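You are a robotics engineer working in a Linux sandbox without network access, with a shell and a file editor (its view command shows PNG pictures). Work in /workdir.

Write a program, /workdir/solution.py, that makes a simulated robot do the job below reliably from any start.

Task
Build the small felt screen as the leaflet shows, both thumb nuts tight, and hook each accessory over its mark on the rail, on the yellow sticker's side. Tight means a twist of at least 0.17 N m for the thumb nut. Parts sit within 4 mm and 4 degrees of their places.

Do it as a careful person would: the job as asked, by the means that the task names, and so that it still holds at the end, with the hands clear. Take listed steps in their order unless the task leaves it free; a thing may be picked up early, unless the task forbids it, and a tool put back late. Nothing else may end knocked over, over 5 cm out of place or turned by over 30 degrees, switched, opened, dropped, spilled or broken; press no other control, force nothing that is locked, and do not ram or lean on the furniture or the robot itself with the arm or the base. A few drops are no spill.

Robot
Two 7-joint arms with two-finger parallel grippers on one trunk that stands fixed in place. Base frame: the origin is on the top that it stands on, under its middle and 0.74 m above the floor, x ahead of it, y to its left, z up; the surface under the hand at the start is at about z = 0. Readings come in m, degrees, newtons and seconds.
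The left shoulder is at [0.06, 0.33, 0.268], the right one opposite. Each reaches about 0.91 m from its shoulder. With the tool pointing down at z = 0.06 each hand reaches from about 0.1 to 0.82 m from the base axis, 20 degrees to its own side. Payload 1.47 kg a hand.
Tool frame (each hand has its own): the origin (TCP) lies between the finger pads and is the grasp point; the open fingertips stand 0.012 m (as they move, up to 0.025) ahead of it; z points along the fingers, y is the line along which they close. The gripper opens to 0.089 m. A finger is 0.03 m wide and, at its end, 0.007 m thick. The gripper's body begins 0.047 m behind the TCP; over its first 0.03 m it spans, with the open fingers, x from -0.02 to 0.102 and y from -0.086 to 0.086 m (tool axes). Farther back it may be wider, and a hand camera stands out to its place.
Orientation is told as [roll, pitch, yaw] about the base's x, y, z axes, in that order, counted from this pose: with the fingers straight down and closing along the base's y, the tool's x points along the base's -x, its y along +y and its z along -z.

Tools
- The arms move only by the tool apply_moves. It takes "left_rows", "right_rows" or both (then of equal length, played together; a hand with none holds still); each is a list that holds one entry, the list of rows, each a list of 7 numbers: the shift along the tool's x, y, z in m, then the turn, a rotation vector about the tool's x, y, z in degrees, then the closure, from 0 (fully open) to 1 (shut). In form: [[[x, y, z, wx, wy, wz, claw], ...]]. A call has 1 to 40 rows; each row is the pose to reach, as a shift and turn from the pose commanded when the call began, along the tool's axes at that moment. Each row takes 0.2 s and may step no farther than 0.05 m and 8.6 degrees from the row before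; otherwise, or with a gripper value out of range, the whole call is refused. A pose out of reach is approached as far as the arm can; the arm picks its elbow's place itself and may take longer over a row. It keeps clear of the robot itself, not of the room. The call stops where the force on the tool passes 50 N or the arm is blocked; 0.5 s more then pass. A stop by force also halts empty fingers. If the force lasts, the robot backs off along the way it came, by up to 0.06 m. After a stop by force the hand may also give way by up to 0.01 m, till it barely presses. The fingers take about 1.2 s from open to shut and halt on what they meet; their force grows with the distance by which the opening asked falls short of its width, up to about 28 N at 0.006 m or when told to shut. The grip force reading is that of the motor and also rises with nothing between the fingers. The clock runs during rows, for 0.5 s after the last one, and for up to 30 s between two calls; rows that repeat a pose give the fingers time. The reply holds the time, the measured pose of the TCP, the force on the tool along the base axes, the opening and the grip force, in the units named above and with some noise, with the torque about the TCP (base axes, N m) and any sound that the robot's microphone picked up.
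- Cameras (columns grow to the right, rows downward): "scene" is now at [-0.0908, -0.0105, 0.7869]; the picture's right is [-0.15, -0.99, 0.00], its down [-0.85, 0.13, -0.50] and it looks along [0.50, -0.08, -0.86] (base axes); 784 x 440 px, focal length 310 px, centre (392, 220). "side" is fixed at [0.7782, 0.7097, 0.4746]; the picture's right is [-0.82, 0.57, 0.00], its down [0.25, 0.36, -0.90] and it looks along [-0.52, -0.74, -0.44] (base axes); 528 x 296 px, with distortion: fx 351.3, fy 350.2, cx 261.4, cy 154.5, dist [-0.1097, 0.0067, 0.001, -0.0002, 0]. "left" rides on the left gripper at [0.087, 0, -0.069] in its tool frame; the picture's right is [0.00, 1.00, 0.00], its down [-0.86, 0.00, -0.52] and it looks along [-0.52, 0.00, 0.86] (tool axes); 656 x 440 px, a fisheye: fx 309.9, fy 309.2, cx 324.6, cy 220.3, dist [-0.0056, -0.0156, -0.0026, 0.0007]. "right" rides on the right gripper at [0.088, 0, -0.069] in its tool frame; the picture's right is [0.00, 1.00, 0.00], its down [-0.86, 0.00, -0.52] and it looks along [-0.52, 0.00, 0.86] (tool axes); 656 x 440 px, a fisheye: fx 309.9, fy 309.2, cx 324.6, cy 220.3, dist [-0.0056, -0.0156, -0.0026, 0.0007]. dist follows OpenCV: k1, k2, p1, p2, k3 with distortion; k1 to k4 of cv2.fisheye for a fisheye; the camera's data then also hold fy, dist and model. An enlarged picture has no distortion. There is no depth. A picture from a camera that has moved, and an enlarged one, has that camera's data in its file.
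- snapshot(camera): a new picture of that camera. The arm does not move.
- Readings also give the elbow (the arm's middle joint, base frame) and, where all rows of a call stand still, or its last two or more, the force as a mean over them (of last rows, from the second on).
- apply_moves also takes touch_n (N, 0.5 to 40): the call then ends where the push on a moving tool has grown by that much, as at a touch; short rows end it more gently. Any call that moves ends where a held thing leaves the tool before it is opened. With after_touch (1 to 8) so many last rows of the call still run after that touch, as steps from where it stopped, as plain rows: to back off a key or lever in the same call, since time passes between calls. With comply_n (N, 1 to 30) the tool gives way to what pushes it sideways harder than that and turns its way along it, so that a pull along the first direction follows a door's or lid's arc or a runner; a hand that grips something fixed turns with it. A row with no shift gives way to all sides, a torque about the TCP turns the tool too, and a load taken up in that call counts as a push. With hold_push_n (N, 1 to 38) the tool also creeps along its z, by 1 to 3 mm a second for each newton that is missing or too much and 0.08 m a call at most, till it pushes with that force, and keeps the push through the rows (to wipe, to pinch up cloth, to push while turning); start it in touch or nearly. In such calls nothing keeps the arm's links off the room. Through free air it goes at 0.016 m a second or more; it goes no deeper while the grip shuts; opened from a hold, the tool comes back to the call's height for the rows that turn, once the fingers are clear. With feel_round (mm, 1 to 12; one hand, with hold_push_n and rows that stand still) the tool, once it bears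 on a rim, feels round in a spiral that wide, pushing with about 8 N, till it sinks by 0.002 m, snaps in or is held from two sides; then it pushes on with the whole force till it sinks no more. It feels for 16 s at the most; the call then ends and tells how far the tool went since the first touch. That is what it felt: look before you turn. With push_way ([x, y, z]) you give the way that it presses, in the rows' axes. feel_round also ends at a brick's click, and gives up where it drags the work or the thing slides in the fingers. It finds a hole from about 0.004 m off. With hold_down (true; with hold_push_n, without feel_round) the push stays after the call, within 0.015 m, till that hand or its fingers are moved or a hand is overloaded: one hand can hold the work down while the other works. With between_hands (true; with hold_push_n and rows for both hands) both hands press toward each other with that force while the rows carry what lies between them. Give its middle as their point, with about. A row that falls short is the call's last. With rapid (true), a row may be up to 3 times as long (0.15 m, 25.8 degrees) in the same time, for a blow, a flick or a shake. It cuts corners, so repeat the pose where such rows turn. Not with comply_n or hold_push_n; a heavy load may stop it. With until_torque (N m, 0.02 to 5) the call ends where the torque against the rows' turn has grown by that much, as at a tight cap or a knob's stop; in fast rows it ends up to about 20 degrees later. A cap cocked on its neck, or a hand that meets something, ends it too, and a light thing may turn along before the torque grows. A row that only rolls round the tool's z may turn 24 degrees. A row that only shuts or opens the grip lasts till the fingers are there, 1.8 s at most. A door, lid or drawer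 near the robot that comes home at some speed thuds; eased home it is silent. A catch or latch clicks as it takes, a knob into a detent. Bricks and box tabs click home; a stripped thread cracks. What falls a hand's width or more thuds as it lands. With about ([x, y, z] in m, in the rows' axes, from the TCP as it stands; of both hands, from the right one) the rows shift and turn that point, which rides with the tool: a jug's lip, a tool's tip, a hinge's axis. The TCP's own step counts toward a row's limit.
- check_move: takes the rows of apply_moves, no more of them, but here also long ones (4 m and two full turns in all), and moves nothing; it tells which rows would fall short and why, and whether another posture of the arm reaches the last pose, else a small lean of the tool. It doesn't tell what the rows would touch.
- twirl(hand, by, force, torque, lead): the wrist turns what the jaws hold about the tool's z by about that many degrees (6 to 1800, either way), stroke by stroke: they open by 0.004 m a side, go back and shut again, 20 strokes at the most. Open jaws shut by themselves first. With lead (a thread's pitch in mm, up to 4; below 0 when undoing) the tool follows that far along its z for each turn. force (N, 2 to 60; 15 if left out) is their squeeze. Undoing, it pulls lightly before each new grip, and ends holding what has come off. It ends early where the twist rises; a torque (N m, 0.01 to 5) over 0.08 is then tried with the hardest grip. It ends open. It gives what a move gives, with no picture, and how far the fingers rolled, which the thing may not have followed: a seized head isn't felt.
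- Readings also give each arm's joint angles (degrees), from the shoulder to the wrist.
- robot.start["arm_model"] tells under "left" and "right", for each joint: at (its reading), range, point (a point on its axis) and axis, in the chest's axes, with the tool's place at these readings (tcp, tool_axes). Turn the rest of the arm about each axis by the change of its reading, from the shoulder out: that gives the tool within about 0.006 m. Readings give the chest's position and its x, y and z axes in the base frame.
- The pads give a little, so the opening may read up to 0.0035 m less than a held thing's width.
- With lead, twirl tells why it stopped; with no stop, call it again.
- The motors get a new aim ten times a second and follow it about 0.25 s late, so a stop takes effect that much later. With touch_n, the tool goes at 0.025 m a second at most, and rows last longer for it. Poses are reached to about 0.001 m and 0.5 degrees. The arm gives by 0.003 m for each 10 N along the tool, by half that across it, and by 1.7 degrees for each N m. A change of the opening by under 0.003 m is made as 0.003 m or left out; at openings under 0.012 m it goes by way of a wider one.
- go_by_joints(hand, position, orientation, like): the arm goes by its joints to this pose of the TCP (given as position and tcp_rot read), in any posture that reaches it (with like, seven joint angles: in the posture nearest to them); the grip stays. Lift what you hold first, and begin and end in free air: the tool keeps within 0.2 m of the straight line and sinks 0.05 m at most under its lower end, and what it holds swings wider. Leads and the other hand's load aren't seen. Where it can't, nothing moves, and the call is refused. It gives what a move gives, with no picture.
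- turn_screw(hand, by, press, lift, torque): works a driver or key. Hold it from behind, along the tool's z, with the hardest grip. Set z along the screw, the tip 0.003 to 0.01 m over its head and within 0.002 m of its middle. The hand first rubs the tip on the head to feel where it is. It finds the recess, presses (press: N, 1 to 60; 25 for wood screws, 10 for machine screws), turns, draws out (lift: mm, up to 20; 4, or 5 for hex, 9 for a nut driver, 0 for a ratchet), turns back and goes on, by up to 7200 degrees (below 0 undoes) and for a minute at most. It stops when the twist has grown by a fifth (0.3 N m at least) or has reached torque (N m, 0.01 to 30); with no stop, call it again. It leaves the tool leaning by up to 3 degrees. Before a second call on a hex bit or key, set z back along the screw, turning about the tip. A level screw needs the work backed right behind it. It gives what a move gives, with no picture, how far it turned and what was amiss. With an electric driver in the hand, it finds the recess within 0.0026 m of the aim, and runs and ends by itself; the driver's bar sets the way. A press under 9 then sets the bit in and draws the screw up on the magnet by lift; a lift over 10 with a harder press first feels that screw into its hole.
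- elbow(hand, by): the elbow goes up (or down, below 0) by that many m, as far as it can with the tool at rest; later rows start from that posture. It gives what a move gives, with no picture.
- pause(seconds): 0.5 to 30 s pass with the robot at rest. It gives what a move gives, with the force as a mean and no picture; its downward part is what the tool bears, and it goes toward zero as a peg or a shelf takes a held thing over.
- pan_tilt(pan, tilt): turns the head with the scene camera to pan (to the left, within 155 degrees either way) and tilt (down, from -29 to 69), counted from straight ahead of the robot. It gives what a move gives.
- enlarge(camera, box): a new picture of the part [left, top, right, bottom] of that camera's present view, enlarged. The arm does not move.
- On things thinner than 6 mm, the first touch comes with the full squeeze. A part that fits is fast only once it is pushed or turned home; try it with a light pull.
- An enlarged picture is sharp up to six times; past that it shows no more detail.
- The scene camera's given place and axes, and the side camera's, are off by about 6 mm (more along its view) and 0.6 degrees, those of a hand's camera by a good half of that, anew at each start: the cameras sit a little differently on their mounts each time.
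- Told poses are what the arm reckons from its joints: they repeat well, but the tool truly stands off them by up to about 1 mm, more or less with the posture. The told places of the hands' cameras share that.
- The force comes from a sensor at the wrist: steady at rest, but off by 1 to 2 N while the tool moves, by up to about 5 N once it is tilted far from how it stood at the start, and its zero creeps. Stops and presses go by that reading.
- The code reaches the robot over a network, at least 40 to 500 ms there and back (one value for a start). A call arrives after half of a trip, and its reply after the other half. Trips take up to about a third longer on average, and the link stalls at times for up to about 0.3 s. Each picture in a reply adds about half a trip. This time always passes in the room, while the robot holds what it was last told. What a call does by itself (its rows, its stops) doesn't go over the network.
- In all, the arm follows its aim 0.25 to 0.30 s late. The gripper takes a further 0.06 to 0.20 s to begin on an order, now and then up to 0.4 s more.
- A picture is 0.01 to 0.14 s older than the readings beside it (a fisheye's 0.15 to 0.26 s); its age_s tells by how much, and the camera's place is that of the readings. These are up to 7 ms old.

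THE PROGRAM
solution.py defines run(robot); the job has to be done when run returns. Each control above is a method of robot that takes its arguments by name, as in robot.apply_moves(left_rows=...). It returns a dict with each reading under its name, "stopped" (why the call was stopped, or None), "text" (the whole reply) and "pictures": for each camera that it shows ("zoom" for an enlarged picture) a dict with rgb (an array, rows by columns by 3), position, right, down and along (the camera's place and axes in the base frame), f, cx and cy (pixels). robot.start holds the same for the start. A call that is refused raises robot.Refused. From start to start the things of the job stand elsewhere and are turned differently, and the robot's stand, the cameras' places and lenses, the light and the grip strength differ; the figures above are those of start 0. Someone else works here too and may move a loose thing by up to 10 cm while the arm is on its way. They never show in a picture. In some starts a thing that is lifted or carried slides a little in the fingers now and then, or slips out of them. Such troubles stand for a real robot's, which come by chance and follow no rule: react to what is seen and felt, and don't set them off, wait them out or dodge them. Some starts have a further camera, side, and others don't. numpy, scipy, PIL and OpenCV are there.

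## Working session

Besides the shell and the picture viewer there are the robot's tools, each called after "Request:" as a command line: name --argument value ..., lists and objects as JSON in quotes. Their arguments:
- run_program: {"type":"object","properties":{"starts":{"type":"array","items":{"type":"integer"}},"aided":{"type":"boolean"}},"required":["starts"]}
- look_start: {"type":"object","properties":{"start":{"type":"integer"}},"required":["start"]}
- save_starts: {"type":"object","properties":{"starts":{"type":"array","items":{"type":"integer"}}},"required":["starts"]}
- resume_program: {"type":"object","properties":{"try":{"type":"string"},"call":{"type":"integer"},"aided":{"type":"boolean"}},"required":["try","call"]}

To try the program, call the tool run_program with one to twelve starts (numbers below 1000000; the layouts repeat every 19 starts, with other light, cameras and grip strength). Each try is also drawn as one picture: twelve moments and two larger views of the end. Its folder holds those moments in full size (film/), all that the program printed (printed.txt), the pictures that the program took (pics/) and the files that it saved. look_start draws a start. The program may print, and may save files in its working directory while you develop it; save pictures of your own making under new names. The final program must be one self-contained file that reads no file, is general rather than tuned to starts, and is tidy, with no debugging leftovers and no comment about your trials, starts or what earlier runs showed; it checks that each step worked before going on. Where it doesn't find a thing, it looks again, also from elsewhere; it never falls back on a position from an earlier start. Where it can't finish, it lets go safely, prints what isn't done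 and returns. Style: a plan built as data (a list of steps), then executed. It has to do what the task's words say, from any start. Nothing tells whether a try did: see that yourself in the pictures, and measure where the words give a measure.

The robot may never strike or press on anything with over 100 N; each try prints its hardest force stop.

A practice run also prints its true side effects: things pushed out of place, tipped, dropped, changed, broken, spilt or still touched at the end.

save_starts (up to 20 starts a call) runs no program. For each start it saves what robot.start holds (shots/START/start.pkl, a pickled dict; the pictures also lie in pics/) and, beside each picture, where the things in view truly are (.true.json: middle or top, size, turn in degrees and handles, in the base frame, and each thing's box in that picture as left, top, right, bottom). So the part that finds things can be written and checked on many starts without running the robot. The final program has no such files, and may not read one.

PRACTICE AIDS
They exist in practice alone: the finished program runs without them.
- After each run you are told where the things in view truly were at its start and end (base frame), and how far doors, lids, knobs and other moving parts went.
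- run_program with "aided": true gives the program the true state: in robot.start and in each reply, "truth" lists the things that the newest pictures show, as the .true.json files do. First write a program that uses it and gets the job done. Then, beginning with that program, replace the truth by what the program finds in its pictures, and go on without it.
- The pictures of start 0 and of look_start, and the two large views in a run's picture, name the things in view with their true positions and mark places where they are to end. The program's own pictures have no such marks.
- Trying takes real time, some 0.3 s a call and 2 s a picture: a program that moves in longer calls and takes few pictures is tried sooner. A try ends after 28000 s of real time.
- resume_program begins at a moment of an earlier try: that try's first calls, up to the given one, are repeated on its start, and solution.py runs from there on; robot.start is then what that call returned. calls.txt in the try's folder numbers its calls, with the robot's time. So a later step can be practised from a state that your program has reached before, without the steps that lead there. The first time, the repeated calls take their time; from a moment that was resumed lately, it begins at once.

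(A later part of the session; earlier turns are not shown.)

```bash
cd /workdir; cat dev/src/30_vision.py
```

```text
# ---------------------------------------------------------------- pictures and model matching

HUES = {"red": (0, 16), "wood": (32, 14), "yellow": (47, 16), "green": (140, 30),
        "blue": (212, 18), "purple": (266, 22)}


def ramp(values, low, high):
    return np.clip((values - low) / (high - low), 0, 1)


class View:
    """A camera at a pose; covers() lists the (shape, pose) of all that may stand in its way."""

    def __init__(self, data, eye, covers=list):
        self.size = np.array(np.shape(data["rgb"])[1::-1])
        self.eye = eye
        self.covers = covers
        self.focal = np.array([data["f"], data.get("fy", data["f"])], float)
        self.centre = np.array([data["cx"], data["cy"]], float) - 0.5
        self.fisheye = np.array(data["dist"]) if data.get("model") == "fisheye" else None

    def project(self, points):
        local = (points - self.eye[:3, 3]) @ self.eye[:3, :3]
        if self.fisheye is None:
            return local[..., :2] / np.maximum(local[..., 2:], 1e-3) * self.focal + self.centre
        radius = lengths(local[..., :2]) + 1e-12
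        angle = np.arctan2(radius, local[..., 2])
        bent = angle * np.polyval([*self.fisheye[::-1], 1], angle ** 2)
        return local[..., :2] * (bent / radius)[..., None] * self.focal + self.centre

    def inside(self, pixels, margin=0.0):
        return ((pixels > margin) & (pixels < self.size - 1 - margin)).all(-1)

    def shows(self, points, own, margin=2.0):
        """Which points lie in the picture with nothing in front of them but their own shape."""
        shown = self.inside(self.project(points), margin)
        for shape, pose in self.covers():
            if shape not in own.members and shown.any():
                back = inverse(pose)
                shown[shown] = ~shape.hides(carry(back, points[shown]), carry(back, self.eye[:3, 3]), 0.8 * MM)
        return shown

    def pixel_size(self, place):
        return np.linalg.norm(place - self.eye[:3, 3]) / self.focal[0]


class Picture(View):
    def __init__(self, data, eye, covers=list):
        super().__init__(data, eye, covers)
        self.rgb = np.asarray(data["rgb"], np.float32)
        self.white = self.table_colour()
        self.tones = cv2.GaussianBlur(100 * np.sqrt(self.rgb / self.white + 0.02), (0, 0), 0.9)
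        self.tints = {}

    def table_colour(self):
        pixels = self.rgb[::4, ::4].reshape(-1, 3) + 1
        level = pixels.mean(1)
        light = pixels[level >= 0.72 * np.percentile(level, 90)]
        return np.median(light, axis=0)

    @staticmethod
    def sample(image, pixels):
        pixels = np.clip(pixels, -9, 9999).astype(np.float32)
        return cv2.remap(image, pixels[..., 0], pixels[..., 1], cv2.INTER_LINEAR)

    def tint(self, colour):
        """How well each pixel goes with the colour, from 0 to 1."""
        if colour == "edged" and colour not in self.tints:
            plain = self.edge_layers(1).max(0) < 0.4
            table = self.eye[2, 3] / max(-self.eye[2, 2], 0.5) / self.focal[0]
            self.tints[colour] = ramp(cv2.distanceTransform(np.uint8(plain), cv2.DIST_L2, 3) * table, 20 * MM, 12 * MM)
        if colour not in self.tints:
            balanced = cv2.GaussianBlur((self.rgb / self.white).astype(np.float32), (0, 0), 1.0)
            hue, strength, level = cv2.split(cv2.cvtColor(balanced, cv2.COLOR_RGB2HSV))
            plain = ramp(strength * np.minimum(level / 0.3, 1), 0.4, 0.25)
            if colour in HUES:
                middle, width = HUES[colour]
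                least = {"yellow": 0.45, "wood": 0.2}.get(colour, 0.22)
                match = ramp(np.abs(wrap(hue - middle)), 1.5 * width, 0.8 * width)
                match *= ramp(strength, least, least + 0.12) * ramp(level, 0.08, 0.16)
            else:
                match = plain * {"dark": ramp(level, 0.68, 0.52), "light": ramp(level, 0.45, 0.7),
                                 "grey": ramp(level, 0.9, 0.72) * ramp(level, 0.1, 0.2),
                                 "plain": ramp(level, 0.2, 0.35)}[colour]
            self.tints[colour] = match.astype(np.float32)
        return self.tints[colour]

    def look_up(self, image, pixels, *layer):
        """The image's values at the pixels, and a half for those outside."""
        cells = np.clip(np.rint(pixels), 0, self.size - 1).astype(int)
        return np.where(self.inside(pixels), image[(*layer, cells[..., 1], cells[..., 0])], 0.5)

    def colour_at(self, colour, points):
        return self.look_up(self.tint(colour), self.project(points))

    def edge_layers(self, slack):
        """For eight directions, how clearly an edge runs that way within slack pixels."""
        across, down = (cv2.Sobel(self.tones, cv2.CV_32F, *way) / 8 for way in ((1, 0), (0, 1)))
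        noise = max(np.percentile(lengths(across), 40), 0.25)
        disc = cv2.getStructuringElement(cv2.MORPH_ELLIPSE, (2 * int(slack) + 1,) * 2)
        layers = []
        for angle in np.arange(8) * np.pi / 8:
            change = lengths(down * np.cos(angle) - across * np.sin(angle))
            change -= 1.2 * lengths(across * np.cos(angle) + down * np.sin(angle))
            layer = cv2.dilate(np.sqrt(ramp(change, 1.5 * noise, 5 * noise + 4)), disc)
            layers.append(cv2.GaussianBlur(layer, (0, 0), 0.4 * slack + 0.3))
        return np.array(layers)

    def match_edges(self, shape, pose, reach):
        """Looks for the shape's edges within reach of where the pose puts them.

        Gives for each edge point in view its place, how far the picture's edge lies off (m),
        how that distance changes as the point moves, how distinct the edge is (0 for none), and
        how many points share its edge.
        """
        points, tangents, labels = shape.edges_from(carry(inverse(pose), self.eye[:3, 3]))
        points, tangents = carry(pose, points), tangents @ pose[:3, :3].T
        shown = self.shows(points, shape, 5)
        points, tangents, labels = points[shown], tangents[shown], labels[shown]
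        if not len(points):
            return points, np.zeros(0), points, np.zeros(0), labels
        pixels = self.project(points)
        slopes = np.stack([self.project(points + step) - pixels for step in np.eye(3) * 1e-5], -1) / 1e-5
        along = np.einsum("nij,nj->ni", slopes, tangents)
        along /= lengths(along)[:, None] + 1e-9
        normal = along[:, ::-1] * (1, -1)
        levers = np.einsum("ni,nij->nj", normal, slopes)
        scale = lengths(levers)
        width = max(reach * np.median(scale), 1.5)
        steps = np.arange(-np.ceil(width) - 2, np.ceil(width) + 2.1, 0.5)
        line = pixels[:, None] + steps[:, None] * normal[:, None]
        profile = np.mean([self.sample(self.tones, line + k * along[:, None]) for k in (-3, -1.5, 0, 1.5, 3)], 0)
        change, steps = lengths(profile[:, 2:] - profile[:, :-2]), steps[1:-1]
        before, here, after = change[:, :-2], change[:, 1:-1], change[:, 2:]
        steps = steps[1:-1]
        peaks = (here >= before) & (here > after) & (np.abs(steps) <= width) & self.inside(line[:, 2:-2], 2)
        rating = peaks * np.sqrt(here) * np.exp(-0.7 * (steps / width) ** 2)
        best = np.arange(len(points)), rating.argmax(1)
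        bend = np.minimum(before[best] - 2 * here[best] + after[best], -1e-6)
        offset = steps[best[1]] + 0.25 * np.clip((before[best] - after[best]) / bend, -2, 2)
        noise = max(np.percentile(change, 30), 0.25)
        distinct = ramp(here[best], 2 * noise, 6 * noise + 1.5) * peaks[best]
        return points, offset / scale, levers / scale[:, None], distinct, np.bincount(labels)[labels]

    def spill(self, shape, pose):
        """How much of the shape's own colour there is just outside its outline."""
        if not shape.colour:
            return 0.0
        mask = np.zeros(self.size[::-1], np.uint8)
        for pixels in self.project(carry(pose, shape.corners())).reshape(-1, 8, 2):
            cv2.fillConvexPoly(mask, cv2.convexHull(np.clip(pixels, -9999, 9999).astype(np.int32)), 1)
        away = cv2.distanceTransform(1 - mask, cv2.DIST_L2, 3) * self.pixel_size(pose[:3, 3])
        ring = self.tint(shape.colour)[(away > 2.5 * MM) & (away < 8 * MM)]
        return ring.mean() if len(ring) else 0.0

    def edge_agreement(self, shape, pose):
        """How well the picture's edges confirm the shape at this pose, from 0 to 1, and the share
        of the shape's edges that is in view."""
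        slack = max(0.5 * MM, 0.8 * self.pixel_size(pose[:3, 3]))
        points, offset, _, distinct, _ = self.match_edges(shape, pose, 2.5 * slack)
        if len(points) < 8:
            return 0.0, 0.0
        return (np.mean(ramp(distinct, 0, 0.5) * (np.abs(offset) < slack)),
                len(points) / len(shape.edges_from(carry(inverse(pose), self.eye[:3, 3]))[0]))

    def colour_agreement(self, shape, pose):
        colours, spots = zip(*shape.spots_at(pose))
        spots = carry(pose, spots)
        return np.mean([self.colour_at(colours[index], spots[index])
                        for index in np.flatnonzero(self.shows(spots, shape))] or [1.0])


def rate(pictures, shape, pose):
    """The pictures' agreement with the shape's edges, weighted by how much each shows of them."""
    ratings, shares = np.transpose([picture.edge_agreement(shape, pose) for picture in pictures])
    return float(ratings @ shares / max(shares.sum(), 1e-3))


def likeness(pictures, shape, pose):
    """How much the pictures look like the shape at the pose by edges and colours, from 0 to 1.
    Each may put it a little elsewhere, as the arm's readings are not exact."""
    ratings, shares = np.transpose([
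        picture.edge_agreement(shape, fit([picture], shape, pose, (0.4, 0.4, 0.4, 0.1, 0.1, 0.2), 1 * MM))
        for picture in pictures])
    colours = [0.5 + 0.5 * picture.colour_agreement(shape, pose) for picture in pictures]
    return float(ratings * colours @ shares / max(shares.sum(), 0.15))


def search(picture, shape, guess, distance, angle):
    """The poses that look most like the shape, the best first, among those that lie as the guess
    does but are shifted over the table by up to distance and turned by up to angle."""
    (colour, spot), *spots = shape.spots_at(guess)
    anchor = carry(guess, spot)
    step = np.clip(distance / 12, 1 * MM, 3.5 * MM)
    ticks = np.arange(-distance, distance + step / 2, step)
    places = anchor + np.stack(np.meshgrid(ticks, ticks, [0.0]), -1).reshape(-1, 3)
    places = places[picture.colour_at(colour, places) > 0.3]
    if distance > 0.05:
        places = places[picture.shows(places, shape) & (places[:, 0] > -0.05)]
    radius = lengths((carry(guess, shape.points) - anchor)[:, :2]).max()
    turns = np.linspace(-angle, angle, 2 * int(np.radians(angle) * radius / step / 1.3) + 1)
    turned = np.array([frame(yaw=turn) @ shifted(guess, -anchor) for turn in turns])

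    def sift(batch):
        """The places and turns at which the spots have about the right colours, and how much they miss."""
        place, turn = np.repeat(batch, len(turns)), np.tile(np.arange(len(turns)), len(batch))
        misses = np.zeros(len(place))
        for index, (colour, spot) in enumerate(spots):
            misses += 1 - picture.colour_at(colour, places[place] + carry_all(turned, spot[None])[turn, 0])
            keep = misses < 1.2 + 0.3 * index
            place, turn, misses = place[keep], turn[keep], misses[keep]
        return place, turn, misses

    batches = np.array_split(np.arange(len(places)), len(places) * len(turns) // 50000 + 1)
    place, turn, misses = map(np.concatenate, zip(*map(sift, batches)))
    if not len(place):
        return
    keep = np.argsort(misses)[:200000]
    poses, misses = turned[turn[keep]], 0.5 * misses[keep] / len(spots)
    poses[:, :3, 3] += places[place[keep]]
    layers = picture.edge_layers(max(0.7 * step / picture.pixel_size(places.mean(0)), 1))
    for count in (16, 90):
        ratings = rate_edges(picture, layers, shape, poses, count) - misses
        keep = np.argsort(-ratings)[:6000]
        poses, misses, ratings = poses[keep], misses[keep], ratings[keep]
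    corners = carry_all(poses, shape.corners()[[0, -1]])
    while ratings.max() > 0:
        yield poses[ratings.argmax()]
        ratings[lengths(corners - corners[ratings.argmax()]).max(1) < 3.5 * step] = 0


def rate_edges(picture, layers, shape, poses, count):
    """How well the picture's edges go with the shape at each of many poses, judged by some points."""
    eyes = np.einsum("nji,nj->ni", poses[:, :3, :3], picture.eye[:3, 3] - poses[:, :3, 3])
    sides, ratings = np.rint(4 * eyes / lengths(eyes)[:, None]) @ (1, 10, 100), np.zeros(len(poses))
    for side in np.unique(sides):
        members = np.flatnonzero(sides == side)
        points, tangents, _ = shape.edges_from(eyes[members].mean(0))
        some = slice(None, None, len(points) // count + 1)
        pixels = picture.project(carry_all(poses[members], points[some]))
        way = picture.project(carry_all(poses[members], points[some] + 1e-4 * tangents[some])) - pixels
        direction = np.rint(np.arctan2(way[..., 1], way[..., 0]) * 8 / np.pi).astype(int) % 8
        ratings[members] = picture.look_up(layers, pixels, direction).mean(1)
    return ratings


def edge_equations(picture, shape, pose, reach):
    """Edge points with weighted offsets and levers; points far off or faint count for little."""
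    points, offset, levers, distinct, company = picture.match_edges(shape, pose, reach)
    spread = max(0.3 * reach, 0.15 * MM, 0.3 * picture.pixel_size(pose[:3, 3]))
    weight = np.sqrt(distinct / (1 + (offset / spread) ** 2) * 2 / np.maximum(company, 3)) / spread
    return points, offset * weight, levers * weight[:, None]


def moment_rows(points, levers, pose):
    """How the offsets change with a small shift and turn of a body, in the axes of its pose."""
    return np.c_[levers @ pose[:3, :3], np.cross(points - pose[:3, 3], levers) @ pose[:3, :3]]


def narrowing(reach):
    """Search widths from reach down to half a millimetre, each used twice."""
    count = max(2, int(np.log(reach / (0.5 * MM)) / np.log(1.6)) + 1)
    return np.repeat(np.geomspace(reach, 0.5 * MM, count), 2)


def fit(pictures, shape, guess, doubt, reach, pivot=None):
    """The pose near the guess at which the shape's edges lie on those of the pictures.

    doubt tells how far the guess may be off, in mm along and degrees about the axes of the pivot,
    which are the base's axes at the shape's origin unless given.
    """
    pivot = frame(*guess[:3, 3]) if pivot is None else pivot
    inner = inverse(pivot) @ guess
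    stiffness = np.diag(1 / np.r_[np.array(doubt[:3]) * MM, np.radians(doubt[3:])])
    moved = pivot
    for width in narrowing(reach):
        rows, wanted = [stiffness], [-stiffness @ as_vector(inverse(pivot) @ moved)]
        for picture in pictures:
            points, offset, levers = edge_equations(picture, shape, moved @ inner, width)
            rows.append(moment_rows(points, levers, moved))
            wanted.append(offset)
        moved = moved @ nudge(np.linalg.lstsq(np.vstack(rows), np.concatenate(wanted), rcond=None)[0])
    return moved @ inner


def best_fit(pictures, shape, guesses, doubt, reach, pivot):
    """The best of the fits from several guesses, favouring the first; the pivot is in the shape's axes."""
    poses = [fit(pictures, shape, guess, doubt, reach, guess @ pivot) for guess in guesses]
    log("  fits", *["%.2f:%.1f,%.1f" % (rate(pictures, shape, p), *(inverse(guesses[0] @ pivot) @ p @ pivot)[:2, 3] * 1e3) for p in poses])  #D
    return max(poses, key=lambda pose: rate(pictures, shape, pose) - 20 * lengths(carry(pose - guesses[0], pivot[:3, 3])))


def fit_mount(pictures, shape, poses):
    """Finds how a hand's camera sits off its told place, from views of one thing on the table
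    and the pose that each of them gives for it.

    Each view may also be shifted a little by itself, as the arm's readings are not exact.
    Gives the camera's correction and the thing's pose.
    """
    doubt = np.r_[[4 * MM] * 3, [0.006] * 3, 0.02, 0.02, 1e-5, 1e-5, 1e-5, 0.1, [0.35 * MM] * 3 * len(poses)]
    state = np.r_[np.zeros(12), np.ravel([(poses[0] - pose)[:3, 3] for pose in poses])]
    told, upright = [picture.eye for picture in pictures], frame(*poses[0][:2, 3])
    state[14::3] -= poses[0][2, 3]
    for width in narrowing(2.5 * MM):
        place = upright @ nudge(state[6:12])
        placed = place @ frame(yaw=heading(poses[0]))
        rows, wanted = [np.diag(1 / doubt)], [-state / doubt]
        for index, picture in enumerate(pictures):
            own = slice(12 + 3 * index, 15 + 3 * index)
            picture.eye = shifted(told[index] @ nudge(state[:6]), state[own])
            points, offset, levers = edge_equations(picture, shape, placed, width)
            block = np.zeros((len(points), len(doubt)))
            block[:, :6] = -moment_rows(points, levers, picture.eye)
            block[:, 6:12] = moment_rows(points, levers, place)
            block[:, own] = -levers
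            rows.append(block)
            wanted.append(offset)
        state += np.linalg.lstsq(np.vstack(rows) * doubt, np.concatenate(wanted), rcond=None)[0] * doubt
    log("mount", show(nudge(state[:6])), "own", state[12:] * 1e3)  #D
    return nudge(state[:6]), placed
```

```bash
cd /workdir; cat dev/src/40_motion.py dev/src/45_things.py
```

```text
# ---------------------------------------------------------------- the arms

def read_pose(reply, side):
    roll, pitch, yaw = reply[side + "_tcp_rot"]
    return frame(*reply[side + "_position"], yaw, pitch, roll) @ FINGERS_DOWN


def camera_pose(data):
    pose = frame(*data["position"])
    pose[:3, :3] = Rotation.from_matrix(np.transpose([data["right"], data["down"], data["along"]])).as_matrix()
    return pose


class Chain:
    """An arm's joints and links, from the robot's description of them."""

    def __init__(self, start, side):
        model, turn = start["arm_model"][side], np.array(start["chest axes"])
        self.rest = np.array(model["at"])
        self.limits = np.array(model["range"])
        self.points = np.array(model["point"]) @ turn + start["chest position"]
        self.axes = np.array(model["axis"]) @ turn
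        self.axes /= lengths(self.axes)[:, None]
        self.twists = np.zeros((7, 4, 4))
        self.twists[:, :3, :3] = np.cross(np.eye(3), self.axes[:, None])
        self.twists[:, :3, 3] = np.cross(self.points, self.axes)
        self.tool = read_pose(start, side)
        self.shoulder = self.points[1]
        shoulder, upper, elbow, wrist, flange = self.points[[1, 2, 3, 5, 6]]
        forearm = wrist + self.axes[4] * ((elbow - wrist) @ self.axes[4])
        limbs = [(1, shoulder, upper, 0.075), (3, elbow, forearm, 0.07), (3, forearm, wrist, 0.06),
                 (5, flange - 0.03 * self.tool[:3, 2], flange - 0.11 * self.tool[:3, 2], 0.05)]
        self.balls = [(link, np.linspace(a, b, int(lengths(b - a) / 0.05) + 2), radius)
                      for link, a, b, radius in limbs]

    def links(self, joints):
        """How each link has moved since the start, for a list of postures."""
        angles = np.radians(np.atleast_2d(joints) - self.rest)[..., None, None]
        moved = np.eye(4) + np.sin(angles) * self.twists + (1 - np.cos(angles)) * (self.twists @ self.twists)
        for joint in range(1, 7):
            moved[:, joint] = moved[:, joint - 1] @ moved[:, joint]
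        return moved

    def tool_poses(self, joints):
        return self.links(joints)[:, 6] @ self.tool

    def limbs(self, joints):
        """Centres (by posture) and radii of balls that cover the arm."""
        links = self.links(joints)
        centres = [carry_all(links[:, link], points) for link, points, _ in self.balls]
        return np.concatenate(centres, 1), np.concatenate([[radius] * len(p) for _, p, radius in self.balls])

    def postures(self, pose):
        """Postures that reach the pose with room to spare, those with the elbow highest first."""
        x, y = pose[:2, 3] - 0.2 * pose[:2, 2] - self.shoulder[:2]
        swivels = np.array([0.0, -25.0, 25.0, -50.0, 50.0])
        joints = np.tile([np.degrees(np.arctan2(y, x)) * self.axes[0, 2], 0, 0, 120, 0, 60, 0], (len(swivels), 1))
        joints[:, 2] = swivels
        joints[:, 0] -= swivels
        free = [0, 1, 3, 4, 5, 6]
        for turn in range(22):
            links = self.links(joints)
            tools = links[:, 6] @ self.tool
            axes = np.einsum("njab,jb->nja", links[..., :3, :3], self.axes)
            points = np.einsum("njab,jb->nja", links[..., :3, :3], self.points) + links[..., :3, 3]
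            twist = Rotation.from_matrix(pose[:3, :3] @ tools[:, :3, :3].transpose(0, 2, 1)).as_rotvec()
            error = np.c_[pose[:3, 3] - tools[:, :3, 3], 0.2 * twist]
            if turn < 2:
                joints[:, 6] += np.degrees((twist * axes[:, 6]).sum(1))
                continue
            if lengths(error).max() < 0.02 * MM:
                break
            slopes = np.concatenate([np.cross(axes, tools[:, None, :3, 3] - points), 0.2 * axes], 2)[:, free]
            step = np.linalg.solve(slopes @ slopes.transpose(0, 2, 1) + 1e-5 * np.eye(6), slopes @ error[..., None])
            joints[:, free] += np.degrees(step[..., 0] / np.maximum(np.abs(step).max(1) / 0.35, 1))
        joints = wrap(joints)
        spare = np.minimum(joints - self.limits[:, 0], self.limits[:, 1] - joints) > (5, 5, 5, 5, 5, 5, 9)
        return joints[(lengths(error) < 0.2 * MM) & spare.all(1) & (joints[:, 3] > 32) & (np.abs(joints[:, 4]) < 100)]


class Arm:
    """Moves one arm and takes pictures with its camera.

    load is the thing in its fingers, hold that thing's pose in the tool's axes, and berths are the
    poses that it came from and is bound for.
    """

    def __init__(self, robot, side):
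        self.robot, self.side = robot, side
        self.chain = Chain(robot.start, side)
        self.read(robot.start)
        self.aim = self.pose
        self.closure = 0.0
        self.lens = robot.start["pictures"][side]
        self.mount = inverse(self.pose) @ camera_pose(self.lens)
        self.load, self.hold, self.berths = None, None, []
        self.base = Obstacles()
        self.base.add(frame(*self.chain.shoulder[:2]), (0, 0, 0), (0, 0, 0.15), 0.062)
        self.base.add(frame(*self.chain.shoulder), (0, 0, -0.07), (0, 0, 0), 0.095)

    def read(self, reply):
        self.reply = reply
        self.pose = read_pose(reply, self.side)
        self.joints = np.array(reply[self.side + "_joint angles"], float)
        self.force = np.array(reply.get(self.side + "_mean force", reply[self.side + "_force"]), float)
        self.width = reply[self.side + "_width"]

    def call(self, control, **arguments):
        """Runs one of the robot's controls and tells why it stopped, if it did."""
        try:
            self.read(getattr(self.robot, control)(**arguments))
        except self.robot.Refused as refusal:
            raise Refusal(f"the {self.side} arm cannot do that ({refusal})") from None
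        self.aim, stopped = self.pose, self.reply["stopped"]
        log("  " + control, self.side, {k: v for k, v in arguments.items() if np.ndim(v) == 0 and k != "hand"} or "", show(self.pose), self.force, self.width, stopped or "", level=2)  #D
        if self.load and (self.width < 2.5 * MM or "left the tool" in (stopped or "")):
            thing, self.load = self.load, None
            log("SLIPPED", thing.name, "after", self.reply["t"] - DEBUG["lifted"], "s", show(self.pose @ self.hold), "from", show(thing.pose))  #D
            below = level(self.pose @ self.hold)
            thing.pose = next((pose for pose in self.berths[::-1] if lengths((pose - below)[:2, 3]) < 0.06), below)
            thing.lost = True
            raise Mishap(f"the {thing.name} slipped out of the fingers")
        return stopped

    def rows(self, vectors):
        return {self.side + "_rows": [[[*map(float, vector[:3]), *map(float, np.degrees(vector[3:])), self.closure]
                                       for vector in vectors]]}

    def play(self, vectors, **options):
        """Runs rows of shift and turn, and keeps track of the pose that the arm aims at."""
        aim, before = self.aim @ nudge(vectors[-1]), self.force
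        stopped = self.call("apply_moves", **self.rows(vectors), **options)
        distance, angle = gap_between(self.pose, aim)
        pressing = lengths(self.force - before) > 1.5 and distance < 8 * MM
        if not stopped and (pressing or (distance < 1.6 * MM and angle < 0.7)):
            self.aim = aim
        return stopped

    def move(self, goal, pace=20 * MM, rest=1, **options):
        """Goes straight to the pose, by pace for each row, and rests there for some rows."""
        way = as_vector(inverse(self.aim) @ goal)
        count = int(np.clip(np.ceil(max(lengths(way[:3]) / pace, np.degrees(lengths(way[3:])) / 6)), 1, 40 - rest))
        return self.play([way * min(row / count, 1) for row in range(1, count + rest + 1)], **options)

    def reach(self, goal, pace=20 * MM, **options):
        """As move, but the arm has to get there."""
        stopped = self.move(goal, pace, **options)
        distance, angle = gap_between(self.pose, goal)
        if stopped or distance > 3 * MM or angle > 2:
            raise Setback(f"the {self.side} hand fell short ({stopped or 'out of reach'})")

    def steer(self, goal, point, pace=2 * MM, **options):
        """Goes to the pose, and shifts the hand till the point (in its axes) is over its place."""
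        aim = goal
        for _ in range(3):
            self.reach(aim, pace, **options)
            miss = (carry(goal, point) - carry(self.pose, point)) * (1, 1, 0)
            if np.abs(miss).max() < 0.55 * MM:
                break
            aim = shifted(aim, miss * 0.8)

    def rise(self, height, pace=8 * MM, **options):
        self.reach(raised(self.aim, height), pace, **options)

    def open_to(self, width):
        self.closure = float(np.clip(1 - width / FULL_OPENING, 0, 1))
        self.play(np.zeros((3, 6)))

    def swing(self, joints):
        """Goes to the posture joint by joint, in hops that are short enough to be nearly straight."""
        count = int(np.max(np.abs(joints - self.joints) / (35, 25, 35, 30, 35, 35, 120))) + 1
        for hop in np.linspace(self.joints, joints, count + 1)[1:]:
            goal = self.chain.tool_poses(hop)[0]
            turn = Rotation.from_matrix((goal @ FINGERS_DOWN)[:3, :3]).as_euler("xyz", degrees=True)
            try:
                stopped = self.call("go_by_joints", hand=self.side, position=goal[:3, 3].tolist(),
                                    orientation=turn.tolist(), like=hop.tolist())
            except Refusal:
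                log("NOTE hop refused", self.side, show(goal))  #D
                stopped = self.move(goal, touch_n=10)
            if stopped or gap_between(self.pose, goal)[0] > 10 * MM:
                raise Setback(f"the {self.side} arm was stopped ({stopped or 'out of reach'})")

    def may_reach(self, pose):
        """Asks the robot whether it would let the hand go to the pose."""
        rows = self.rows([as_vector(inverse(self.aim) @ pose)])
        text = self.robot.check_move(**rows)["text"]
        return "every row is in reach" in text or "another posture of the arm reaches" in text

    def photograph(self, covers, points=None, margin=15 * MM):
        """An enlarged picture round the points, or the whole view if they fill much of it."""
        view, half = View(self.lens, self.pose @ self.mount), np.inf
        if points is not None:
            points = np.atleast_2d(points)
            pixels = np.clip(view.project(points), 0, view.size)
            half = max(np.ptp(pixels, axis=0).max() / 2 + margin / view.pixel_size(points.mean(0)), 50)
        if half > 150:
            data = self.robot.snapshot(camera=self.side)["pictures"][self.side]
        else:
            middle = np.clip((pixels.min(0) + pixels.max(0)) / 2, half, view.size - half)
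            box = [int(value) for value in (*(middle - half), *(middle + half))]
            data = self.robot.enlarge(camera=self.side, box=box)["pictures"]["zoom"]
        hand = self.hand_and_load(camera=False)
        return Picture(data, view.eye, lambda: hand + covers())

    def hand_and_load(self, camera=True):
        """Their shapes and poses."""
        load = [(self.load.shape, self.pose @ self.hold)] if self.load else []
        return [(gripper_shape(round(self.width, 3), camera), self.pose), *load]


# ---------------------------------------------------------------- free space

class Obstacles:
    """Boxes with a rounded margin, which also serve as balls and upright rods."""

    def __init__(self):
        self.poses, self.halves, self.radii = np.zeros((0, 4, 4)), np.zeros((0, 3)), np.zeros(0)

    def add(self, pose, low, high, radius=0.0):
        low, high = np.array(low, float), np.array(high, float)
        self.poses = np.vstack([self.poses, [shifted(pose, pose[:3, :3] @ (low + high) / 2)]])
        self.halves = np.vstack([self.halves, (high - low) / 2])
        self.radii = np.r_[self.radii, radius]

    def add_thing(self, shape, pose):
        for low, high in shape.solids():
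            self.add(pose, low, high)
        return self

    def add_limbs(self, chain, joints):
        centres, radii = chain.limbs(joints)
        for centre, radius in zip(centres[0], radii):
            self.add(frame(*centre), (0, 0, 0), (0, 0, 0), radius + 15 * MM)
        return self

    def distance(self, points, radii=0.0):
        """The least gap between the points, or balls round them, and the obstacles; 0.1 at most."""
        points, least = points.reshape(-1, 3).T.copy(), 0.1
        radii = np.tile(radii, points.shape[1] // np.size(radii))
        middles = self.poses[:, :3, 3]
        bounds = lengths(middles - np.clip(middles, points.min(1), points.max(1))) - lengths(self.halves) - self.radii
        for index in np.argsort(bounds):
            if bounds[index] - radii.max() > least:
                break
            local = self.poses[index, :3, :3].T @ (points - middles[index, :, None])
            beyond = np.abs(local) - self.halves[index, :, None]
            gaps = np.sqrt((np.maximum(beyond, 0) ** 2).sum(0)) + np.minimum(beyond.max(0), 0) - radii
            least = min(least, gaps.min() - self.radii[index])
        return least


# ---------------------------------------------------------------- the things of the job

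@dataclass(eq=False)
class Grip:
    """One way to hold a thing: the tool's pose in the thing's axes."""
    pose: np.ndarray
    width: float
    cost: float
    for_fitting: bool

    @property
    def opening(self):
        return round(self.width + 13 * MM, 3)

    def eased(self):
        """The grip itself and then, unless it is for fitting, with less and less of the pads on the thing."""
        easings = [(0, 0)] if self.for_fitting else itertools.product((0, 3, 6, 9), (0, -4, 4, -9, 9))
        for back, aside in sorted(easings, key=lambda easing: np.abs(easing).sum()):
            yield replace(self, pose=self.pose @ frame(aside * MM, 0, -back * MM), cost=self.cost + (back + abs(aside)) / 7)


def fitting_grips(floor, width, yaws, leans):
    """Grips from above with the fingertips down to a height (mm), leaning about the closing line."""
    for yaw, lean in itertools.product(yaws, {*leans, *np.negative(leans)}):
        share = np.sin(np.radians(lean)) * MM
        tips = frame(yaw=yaw) @ frame(-14 * share, 0, floor * MM + 16 * abs(share), pitch=lean)
        yield Grip(tips @ FINGERS_DOWN @ frame(z=-fingertip_reach(width * MM)), width * MM, 0.0, True)


def grips_all_round(point, width, yaws=(0, 180), roll=0, depth=11):
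    """Grips on a point from all round the closing line, which is the thing's y turned by yaw and
    roll, with the fingertips past the point by depth; all in mm."""
    for yaw, lean in itertools.product(yaws, range(0, 360, 15)):
        pinch = frame(*np.array(point) * MM, roll=roll) @ frame(yaw=yaw, pitch=lean) @ FINGERS_DOWN
        yield Grip(pinch @ frame(z=depth * MM - fingertip_reach(width * MM)), width * MM, 2 - depth / 7, False)


class Thing:
    """turns are the yaws at which it looks the same, sights the points (mm) that fix its pose, and
    tumbles the pitches and rolls at which it can lie on the table other than upright.

    pose is where it is or, while it is lost, where it most likely is.
    """

    def __init__(self, shape, turns=(0,), sights=(), tumbles=(), grips=()):
        self.shape, self.turns = shape, turns
        self.sights = np.array(sights) * MM
        rests = sorted([frame(), *(frame(pitch=pitch, roll=roll) for pitch, roll in tumbles)], key=tilt)
        self.rests = [raised(rest, -carry(rest, shape.corners())[:, 2].min()) for rest in rests[1:]]
        self.rests.insert(0, frame())
        self.grips = list(itertools.chain(*grips))
        self.name, self.pose, self.lost = None, None, False

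    def offset(self, pose, other, points=None):
        """How far the points, or else the corners, at one pose lie from those at the other."""
        points = self.shape.corners() if points is None else points
        return min(lengths(carry(pose @ frame(yaw=turn), points) - carry(other, points)).max() for turn in self.turns)

    def shows_yaw(self, pose):
        return len(self.turns) < 3 or abs(pose[2, 2]) < 0.9

    def usable_grips(self, poses, fitting=False):
        """The grips to which a hand can come down at all these poses, each with its cost; the cheapest first."""
        own, usable = Obstacles().add_thing(self.shape, frame()), []

        def is_free(grip):
            shut, opened = (carry(grip.pose, gripper_shape(width).skin) for width in (grip.width, grip.opening))
            return all(carry(pose, shut)[:, 2].min() > 1.2 * MM for pose in poses) and all(
                own.distance(opened + pose[2, :3] * height) > 1 * MM for pose in poses for height in (0, 0.02, 0.04))

        for grip in self.grips:
            hands = np.array(poses) @ grip.pose
            leans = [180 - tilt(hand) for hand in hands]
            if grip.for_fitting >= fitting and max(leans) < 62 and np.abs(hands[:, 2, 1]).max() < 0.35:
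                usable += [(eased.cost + np.mean(leans) / 14, eased)
                           for eased in itertools.islice(filter(is_free, grip.eased()), 1)]
        return sorted(usable, key=lambda entry: entry[0])


def accessory(colour, width, height, depth, rim):
    shape = accessory_shape(colour, width, height, depth, rim)
    profile = ConvexHull(shape.corners()[:, 1:])
    rolls = [np.degrees(np.arctan2(-y, -z)) for (y, z, _), ends in zip(profile.equations, profile.simplices)
             if z > -0.99 and lengths(np.subtract(*profile.points[ends])) > 18 * MM]
    body, thickness = -12 - depth / 2, rim or 5.5
    grips = [fitting_grips(max(height - 24, rim + 2.5), 27, (0, 180), (0, 14, 28)),
             grips_all_round((0, 0, height - 8), 27),
             grips_all_round((0, -12, height - 12), width - 2, (90, 270)),
             grips_all_round((0, body, thickness / 2), width - 1, (90, 270)),
             grips_all_round((0, body, max(rim / 2, 10)), depth + 3.4),
             grips_all_round((0, body - 2, thickness / 2), thickness, roll=90)]
    return Thing(shape, sights=[(0, -10, height - 10)], grips=grips,
                 tumbles=[(90, 0), (-90, 0), *((0, roll) for roll in rolls)])


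def long_part(shape, sight, rolls, floor):
    """A part that lies along x. Two hands can hold it at once, a little to either side of its middle."""
    _, width, height = np.ptp(shape.corners(), axis=0) / MM
    grips = [fitting_grips(floor, width, (0, 180), (0, 14))]
    for x in (-40, 40):
        grips += [grips_all_round((x, 0, min(floor + 11, height - 5)), width), grips_all_round((x, 0, height / 2), height, roll=90)]
    return Thing(shape, (0, 180), [(-135, 0, sight), (135, 0, sight)], [(0, roll) for roll in rolls], grips)


def post():
    grips = []
    for width, yaws in ((20, (0, 180)), (26, (90, 270))):
        grips += [fitting_grips(124, width, yaws, (0, 14, 28)), grips_all_round((0, 0, 138), width, yaws)]
    return Thing(post_shape(), (0, 180), [(0, 0, 150)], [(0, 90), (90, 0)], grips)


def nut():
    turns = range(0, 360, 30)
    return Thing(nut_shape(), turns, [(0, 0, 15)], [(0, 68), (0, 90), (0, 180)],
                 [fitting_grips(6, 25, turns, (0,)), *(grips_all_round((0, 0, 16), 25, turns, 0, d) for d in (11, 3))])


def make_things():
    things = {
        "leaflet": Thing(leaflet_shape()),
        "foot": Thing(foot_shape(), sights=[(-150, 12.5, 25), (150, 12.5, 25)]),
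        "post holder": Thing(post_holder_shape(), (0, 180)),
        "panel holder": Thing(panel_holder_shape(), (0, 180)),
        "first post": post(),
        "second post": post(),
        "grey panel": long_part(panel_shape("grey"), 55, [90], 38),
        "blue panel": long_part(panel_shape("blue"), 55, [90], 38),
        "rail": long_part(rail_shape(), 14, [90, 180], 2),
        "first nut": nut(),
        "second nut": nut(),
        "pen cup": accessory("red", 46, 93, 41, 75),
        "card pocket": accessory("yellow", 50, 68, 31, 40),
        "clip dish": accessory("green", 48, 53, 47, 20),
        "headset hook": accessory("purple", 26, 73, 48, 0),
    }
    for name, thing in things.items():
        thing.name = name
    return things


# What is looked for as one group at the start, with each member's place in it.
GROUPS = [
    {"leaflet": frame()},
    {"foot": frame()},
    {"blue panel": frame(0, 0.024, 0.012), "grey panel": frame(0, -0.024, 0.012), "panel holder": frame()},
    {"post holder": frame(), "first post": frame(0, -0.035, 0.012), "second post": frame(0, 0.035, 0.012)},
    *({name: frame()} for name in ("rail", "pen cup", "card pocket", "clip dish", "headset hook",
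                                   "first nut", "second nut")),
]


def leader(group):
    return next(iter(group))
```

```bash
cd /workdir; cat dev/src/50_bench.py
```

```text
# ---------------------------------------------------------------- getting about and finding things

SAFE_HEIGHT = 0.40
ON_TABLE = (5, 5, 0.7, 0.1, 0.1, 4)
FROM_AFAR = (5, 5, 3, 0.1, 0.1, 4)
LEANING = (5, 5, 8, 6, 6, 4)
OVERLOOKS = (30, -10, -45), (55, 10, -28, -60)


class Bench:
    """The arms and what is known of the things; moves the hands through free space and looks."""

    def __init__(self, robot):
        self.robot = robot
        self.arms = [Arm(robot, "right"), Arm(robot, "left")]
        self.things = make_things()
        self.groups = [dict(group) for group in GROUPS]
        self.body = {arm: self.body_seen_by(arm) for arm in self.arms}

    def other(self, arm):
        return self.arms[arm is self.arms[0]]

    def standing(self, but=()):
        held = [arm.load for arm in self.arms]
        return [thing for thing in self.things.values()
                if thing.pose is not None and thing not in held and thing not in but]

    def covers(self):
        return [(thing.shape, thing.pose) for thing in self.standing(self.lost())]

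    def lost(self):
        return [thing for thing in self.things.values() if thing.lost]

    def body_seen_by(self, arm):
        """What an arm has to keep clear of on the robot: the head's mast and the other arm at rest."""
        body, other = Obstacles(), self.other(arm)
        body.add(frame(), (-0.03, 0, 0), (0, 0, 0.8), 0.045)
        body.add(frame(), (0, -0.03, 0.1), (0.07, 0.03, 0.17))
        body.add(frame(*other.chain.shoulder[:2]), (0, 0, 0), (0, 0, 0.15), 0.068)
        body.add(frame(*other.chain.shoulder), (0, 0, -0.06), (0, 0, 0), 0.12)
        return body.add_limbs(other.chain, other.chain.postures(self.lookout(other, 70))[0])

    def obstacles(self, but=(), extra=()):
        """The things, and the room behind the leaflet, where other work stands."""
        obstacles = Obstacles()
        for shape, pose in [(thing.shape, thing.pose) for thing in self.standing(but)] + list(extra):
            obstacles.add_thing(shape, pose)
        if self.things["leaflet"].pose is not None:
            obstacles.add(self.things["leaflet"].pose, (-0.9, 0.1, 0), (0.9, 0.6, 0.3))
        return obstacles

    def clearance(self, arm, postures, obstacles, opening=None, loaded=True):
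        """The least gap that the arm, its gripper and its load keep at these postures."""
        tools, limbs = arm.chain.tool_poses(postures), arm.chain.limbs(postures)
        hand = carry_all(tools, gripper_shape(round(arm.width if opening is None else opening, 3)).skin)
        lowest = hand[..., 2].min()
        gaps = [obstacles.distance(hand), obstacles.distance(*limbs), self.body[arm].distance(hand),
                self.body[arm].distance(*limbs), arm.base.distance(hand)]
        if loaded and arm.load:
            load = carry_all(tools @ arm.hold, arm.load.shape.skin)
            gaps += [obstacles.distance(load), self.body[arm].distance(load), arm.base.distance(load)]
            lowest = min(lowest, load[..., 2].min())
        return min(*gaps, 10 * lowest, lowest + 15 * MM)

    def is_barred(self, arm, poses):
        """Whether the robot keeps the hand from one of the poses for being too near to itself."""
        hand = carry_all(np.array(poses), gripper_shape(0.04).skin)
        if min(self.body[arm].distance(hand), arm.base.distance(hand)) > 35 * MM:
            return False
        self.park(self.other(arm))
        return not all(arm.may_reach(pose) for pose in poses)

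    def overhead(self, arm, joints, height, pull):
        """A posture like this one with the hand at least so high, and drawn toward the roomy middle
        of its range by the share pull, or by more if it takes that."""
        pose = arm.chain.tool_poses(joints)[0]
        if pose[2, 3] >= height and not pull:
            return joints
        inward = (0.44, 0.6 * arm.chain.shoulder[1]) - pose[:2, 3]
        for share in np.linspace(pull, 1, 5):
            postures = arm.chain.postures(shifted(pose, [*share * inward, max(0, height - pose[2, 3])]))
            postures = [posture for posture in postures if np.abs(posture - joints).max() < 100]
            if postures:
                return min(postures, key=lambda posture: lengths(posture - joints))
        return joints

    def gap_along(self, arm, stops, obstacles):
        legs = [np.linspace(a, b, int(np.abs(b - a).max() / 3) + 2) for a, b in zip(stops, stops[1:])]
        return min(self.clearance(arm, leg, obstacles) for leg in legs)

    def sidestep(self, arm, joints, obstacles):
        """A posture a little way off that has more room round it and above it."""
        pose, least = arm.chain.tool_poses(joints)[0], min(5 * MM, self.clearance(arm, joints, obstacles) - 0.5 * MM)
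        ways = [frame(yaw=yaw, pitch=-pitch)[:3, 0] for yaw in range(0, 360, 45) for pitch in (10, 55)]
        best = -np.inf, joints
        for way in [-pose[:3, 2], *ways]:
            posture = min(arm.chain.postures(shifted(pose, 0.06 * way)), key=lambda p: lengths(p - joints), default=joints)
            if np.abs(posture - joints).max() < 40 and self.gap_along(arm, [joints, posture], obstacles) > least:
                room = self.gap_along(arm, [posture, self.overhead(arm, posture, 0.3, 0)], obstacles)
                best = max(best, (room + self.clearance(arm, posture, obstacles), posture), key=lambda step: step[0])
        return best[1]

    def routes(self, arm, goal):
        """Ways to the pose, from direct to roundabout, each with its stops, its least gap and
        the gap wished for."""
        other = self.other(arm)
        obstacles = self.obstacles(extra=other.hand_and_load()).add_limbs(other.chain, other.joints)
        hang = carry(arm.hold, arm.load.shape.corners())[:, 2].max() if arm.load else 0.025
        lowest = 0.115 + hang if gap_between(arm.pose, goal)[0] > 0.08 else 0.0
        heights = [lowest, *(height for height in (0.22, 0.3, 0.38, 0.46) if height > lowest)]
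        climbs = [(first, second) for first, second in itertools.combinations_with_replacement(heights, 2)
                  if arm.load or first == second]
        ends = sorted(arm.chain.postures(goal), key=lambda end: abs(end[2]) + abs(end[6] - arm.joints[6]) / 8)[:2]
        way_out, ways_in = [arm.joints], [[end] for end in ends]
        for _ in range(3):
            for pulls, way_in in itertools.product(((0, 0), (0.4, 0), (0, 0.4), (0.4, 0.4), (0.9, 0.9)), ways_in):
                tightest = self.clearance(arm, [arm.joints, way_in[-1]], obstacles)
                for first, second in climbs:
                    stops = [*way_out, self.overhead(arm, way_out[-1], first, pulls[0]),
                             self.overhead(arm, way_in[0], second, pulls[1]), *way_in]
                    gap = self.gap_along(arm, stops, obstacles)
                    if gap >= min(3 * MM, max(tightest, min(0, self.clearance(arm, arm.joints, obstacles))) - 1 * MM):
                        yield stops, gap, min(25 * MM, 0.8 * tightest)
            way_out.append(self.sidestep(arm, way_out[-1], obstacles))
            ways_in = [[self.sidestep(arm, way_in[0], obstacles), *way_in] for way_in in ways_in]

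    def travel(self, arm, goal):
        """Takes the hand to the pose by the lowest way that keeps well clear of everything."""
        best = -np.inf, None
        for stops, gap, enough in self.routes(arm, goal):
            best = max(best, (gap, stops), key=lambda route: route[0])
            if gap >= enough > 0:
                break
        log("travel", arm.side, show(goal), "gap", best[0])  #D
        if best[1] is None:
            raise Setback(f"there is no free way for the {arm.side} hand")
        for stop in best[1][1:]:
            if np.abs(stop - arm.joints).max() > 3:
                arm.swing(stop)
        arm.reach(goal)

    def lookout(self, arm, azimuth):
        """The pose high over the table from which a hand overlooks it, turned outward by azimuth."""
        x, y = arm.chain.shoulder[:2]
        return frame(x, y, SAFE_HEIGHT, azimuth * np.sign(y)) @ frame(0.4, yaw=180, pitch=22) @ FINGERS_DOWN

    def park(self, arm):
        goal = self.lookout(arm, 70)
        if gap_between(arm.pose, goal)[0] > 0.02:
            self.travel(arm, goal)

    def viewpoint(self, arm, point, yaw, distance, aside):
        """A free pose from which the hand's camera sees the point, as near to this yaw as can be.
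        While something is lost, the hand stays above all that can stand on the table."""
        obstacles, screens = self.obstacles(), self.obstacles(self.lost())
        lowest = 0.23 if self.lost() else 0.0
        ray = np.array([-0.3, aside, 1.0]) / np.hypot(1.044, aside)
        turns = [(turn, tilt, more) for turn in (0, 180, 45, -45, 90, -90, 135, -135)
                 for tilt in (0, -18, 18, -35, 35) for more in (0, 0.04, 0.09, 0.16)]
        for turn, tilt, more in sorted(turns, key=lambda t: min(abs(t[0]), 70) / 25 + abs(t[1]) / 18 + t[2] / 0.05):
            pose = frame(*point, yaw + turn, tilt) @ FINGERS_DOWN @ frame(*-(arm.mount[:3, 3] + (distance + more) * ray))
            postures, eye = arm.chain.postures(pose), (pose @ arm.mount)[:3, 3]
            if (len(postures) and pose[2, 3] > lowest and self.clearance(arm, postures[0], obstacles) > 18 * MM
                    and screens.distance(np.linspace(eye, point, 30)[:-6]) > 4 * MM):
                return pose
        raise Setback(f"the {arm.side} hand's camera cannot get near enough")

    def look(self, arm, point, yaw, distance, margin, aside=0.0):
        self.travel(arm, self.viewpoint(arm, point, yaw, distance, aside))
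        return arm.photograph(self.covers, point, margin)

    def best_match(self, pictures, shape, guess, distance, angle, doubt=ON_TABLE):
        """The rating and the pose near the guess that goes best with the pictures."""
        starts = [guess]
        for picture in pictures:
            starts += itertools.islice(search(picture, shape, guess, distance, angle), 2)
        poses = [fit(pictures, shape, start, doubt, 3 * MM) for start in starts]
        best = max(((likeness(pictures, shape, pose), pose) for pose in poses),
                   key=lambda match: match[0] - lengths(carry(match[1] - guess, shape.middle)))
        for picture in pictures * (len(pictures) < 4): dump("match", picture, (shape, best[1]))  #D
        log("match", best[0], show(best[1]), "moved", show(inverse(guess) @ best[1]))  #D
        return best

    def group_shape(self, group):
        if len(group) == 1 and np.allclose(group[leader(group)], frame()):
            return self.things[leader(group)].shape
        shape = Shape()
        for name, place in group.items():
            shape.include(self.things[name].shape, place)
        return shape

    def set_group(self, group, pose):
        for name, place in group.items():
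            self.things[name].pose, self.things[name].lost = pose @ place, False

    def group_of(self, thing):
        return next(group for group in self.groups if thing.name in group)

    def regroup(self, thing, group, place):
        del self.group_of(thing)[thing.name]
        group[thing.name] = place
        self.groups = [other for other in self.groups if other and other is not group] + [group]

    def lose(self, thing, reason):
        """Has the thing looked for again, and apart from it what it stood with."""
        for name in self.group_of(thing):
            self.things[name].lost = True
        self.regroup(thing, {}, frame())
        return Mishap(f"the {thing.name} {reason}")

    def overlook(self, azimuths):
        """Pictures of the table from high up, by both hands' cameras."""
        pictures = []
        for arm in self.arms:
            self.park(self.other(arm))
            for azimuth in azimuths:
                self.travel(arm, self.lookout(arm, azimuth))
                pictures.append(arm.photograph(self.covers))
        return pictures

    def pick_out(self, pictures, group, rests):
        """The poses on the whole table that look like the group; the best first, by how well the
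        pictures agree on them."""
        thing, shape = self.things[leader(group)], self.group_shape(group)
        others, finds = self.obstacles(self.lost()), []
        for (index, picture), rest in itertools.product(enumerate(pictures), rests):
            starts = search(picture, shape, shifted(rest, (0.42, -0.1, 0)), 0.7, 180 * thing.shows_yaw(rest))
            free = (start for start in itertools.islice(starts, 40) if others.distance(carry(start, shape.skin)) > -11 * MM)
            for start in itertools.islice(free, 3):
                pose = fit([picture], shape, start, FROM_AFAR, 4 * MM)
                pose[2] = start[2]
                seen = fit([picture], shape, pose, FROM_AFAR, 3 * MM)
                rating, in_view = picture.edge_agreement(shape, seen)
                rating *= picture.colour_agreement(shape, seen) * min(1, in_view / 0.7)
                finds.append((rating * (1 - picture.spill(shape, pose)) ** 2, index, pose))

        def score(rating, _, pose):
            return rating * sum(max([rating ** 2 for rating, source, other in finds
                                     if source == index and thing.offset(pose, other) < 30 * MM], default=0)
                                for index in range(len(pictures)))

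        ranked = []
        for find in sorted(finds, key=lambda find: -score(*find)):
            if score(*find) > 0.02 and all(lengths(carry(find[2] - pose, shape.middle)) > 30 * MM for pose in ranked):
                ranked.append(find[2])
                if len(ranked) < 4: log("pick out", thing.name, score(*find), show(find[2]))  #D
        return ranked

    def recognise(self, pictures, group, guess, rests, distance):
        """The rating and the pose of the best match near the guess, lying in any of these ways or leaning."""
        thing, shape = self.things[leader(group)], self.group_shape(group)
        others, middle = self.obstacles(self.lost()), carry(guess, shape.middle)

        def plausible(pose):
            in_view = np.mean([picture.edge_agreement(shape, pose)[1] for picture in pictures])
            return min(1, in_view / 0.4) * (others.distance(carry(pose, shape.skin)) > -3.5 * MM)

        starts = [guess] + [shifted(rest, (middle - carry(rest, shape.middle)) * (1, 1, 0))
                            for rest in rests if np.abs(rest[2] - guess[2]).max() > 0.003]
        matches = [self.best_match(pictures, shape, start, distance, 180 * thing.shows_yaw(start)) for start in starts]
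        for _, pose in sorted(matches, key=lambda match: -match[0])[:3 * (len(pictures) > 1)]:
            leaning = fit(pictures, shape, pose, LEANING, 8 * MM, frame(*carry(pose, shape.middle)))
            matches.append((likeness(pictures, shape, leaning) - 0.08, leaning))
        log("recognise", thing.name, np.array([m[0] for m in matches], float))  #D
        return max([(rating * plausible(pose), pose) for rating, pose in matches],
                   key=lambda match: match[0] * (1.15 if tilt(match[1]) < 10 else 1))

    def inspect(self, group, pose, rests, distance):
        """Searches round the pose in one wide view and checks the find in two from either side.
        Gives the group's pose if it is there."""
        shape = self.group_shape(group)
        radius = lengths(shape.corners() - shape.middle).max()
        arm = min(self.arms, key=lambda arm: abs(lengths((pose[:3, 3] - arm.chain.shoulder)[:2]) - 0.35))
        self.park(self.other(arm))
        for distance, asides in ((distance, [0]), (15 * MM, [-0.35, 0.35])):
            middle = carry(pose, shape.middle)
            try:
                pictures = [self.look(arm, middle, heading(pose), 0.33 - middle[2] / 2, radius + distance, aside)
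                            for aside in asides]
            except Setback:
                return None
            rating, pose = self.recognise(pictures, group, pose, rests, distance)
            log("INSPECT" + str(len(asides)), leader(group), rating, show(pose), off_truth(self.things[leader(group)], pose @ group[leader(group)]))  #D
            for picture in pictures: dump("inspect", picture, (shape, pose)); stash(leader(group), picture, pose=pose, width=arm.width)  #D
        return pose if rating > 0.5 else None

    def guesses(self, group, rests):
        """Where a group may be and how far from there: where it was last, then wherever it seems
        to be in pictures of the whole table, then in more of them from elsewhere."""
        name, pictures = leader(group), []
        if self.things[name].pose is not None:
            yield self.things[name].pose @ inverse(group[name]), 0.11
        for azimuths in OVERLOOKS:
            pictures += self.overlook(azimuths)
            yield from ((pose, 0.06) for pose in self.pick_out(pictures, group, rests)[:4])

    def locate(self, group, rests):
        """Makes sure where a group is, and tells whether it was found; if not, it stays lost."""
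        for name in group:
            self.things[name].lost = True
        for guess, distance in self.guesses(group, rests):
            pose = self.inspect(group, guess, rests, distance)
            if pose is not None:
                self.set_group(group, pose)
                return True
        return False

    def survey(self):
        """Finds the things and sets the hands' cameras right."""
        for arm in self.arms:
            arm.rise(SAFE_HEIGHT - arm.pose[2, 3], 20 * MM)
        pictures = []
        for azimuths in OVERLOOKS:
            missing = [group for group in self.groups if self.things[leader(group)].pose is None]
            pictures += self.overlook(azimuths) if missing else []
            for group in missing:
                for pose in self.pick_out(pictures, group, [frame()])[:1]:
                    self.set_group(group, pose)
        for name in ("leaflet", "foot"):
            if self.things[name].pose is None:
                raise Setback(f"the {name} is not to be seen")
        for arm in self.arms[::-1]:
            self.calibrate(arm)
        for group in self.groups[2:]:
            self.locate(group, [frame()])

    def calibrate(self, arm):
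        """Corrects the camera's mount by views of the foot, or of a nearer thing, from all round."""
        self.park(self.other(arm))
        handy = arm.chain.shoulder * (1, 0.5, 0) + (0.35, 0, 0)
        nearest = sorted((thing for thing in self.standing() if thing.shape.colour in HUES),
                         key=lambda thing: lengths(thing.pose[:3, 3] - handy))
        for thing in [self.things["foot"], *nearest]:
            point = min(carry(thing.pose, thing.sights), key=lambda point: lengths(point - handy))
            if lengths((point - arm.chain.shoulder)[:2]) > 0.58:
                continue
            pictures, poses = [], []
            for turn, distance in ((0, 0.3), (90, 0.17), (180, 0.3), (270, 0.17), (180, 0.17)):
                try:
                    picture = self.look(arm, point, heading(thing.pose) + turn, distance, distance / 2.5)
                except Setback:
                    continue
                rating, pose = self.best_match([picture], thing.shape, thing.pose, 25 * MM, 5, (5, 5, 4, 0.4, 0.4, 3))
                if rating > 0.4:
                    pictures.append(picture)
                    poses.append(pose)
            if len(pictures) >= 3:
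                correction, thing.pose = fit_mount(pictures, thing.shape, poses)
                arm.mount = arm.mount @ correction
                return
        raise Setback(f"the {arm.side} hand's camera could not be set right")
```

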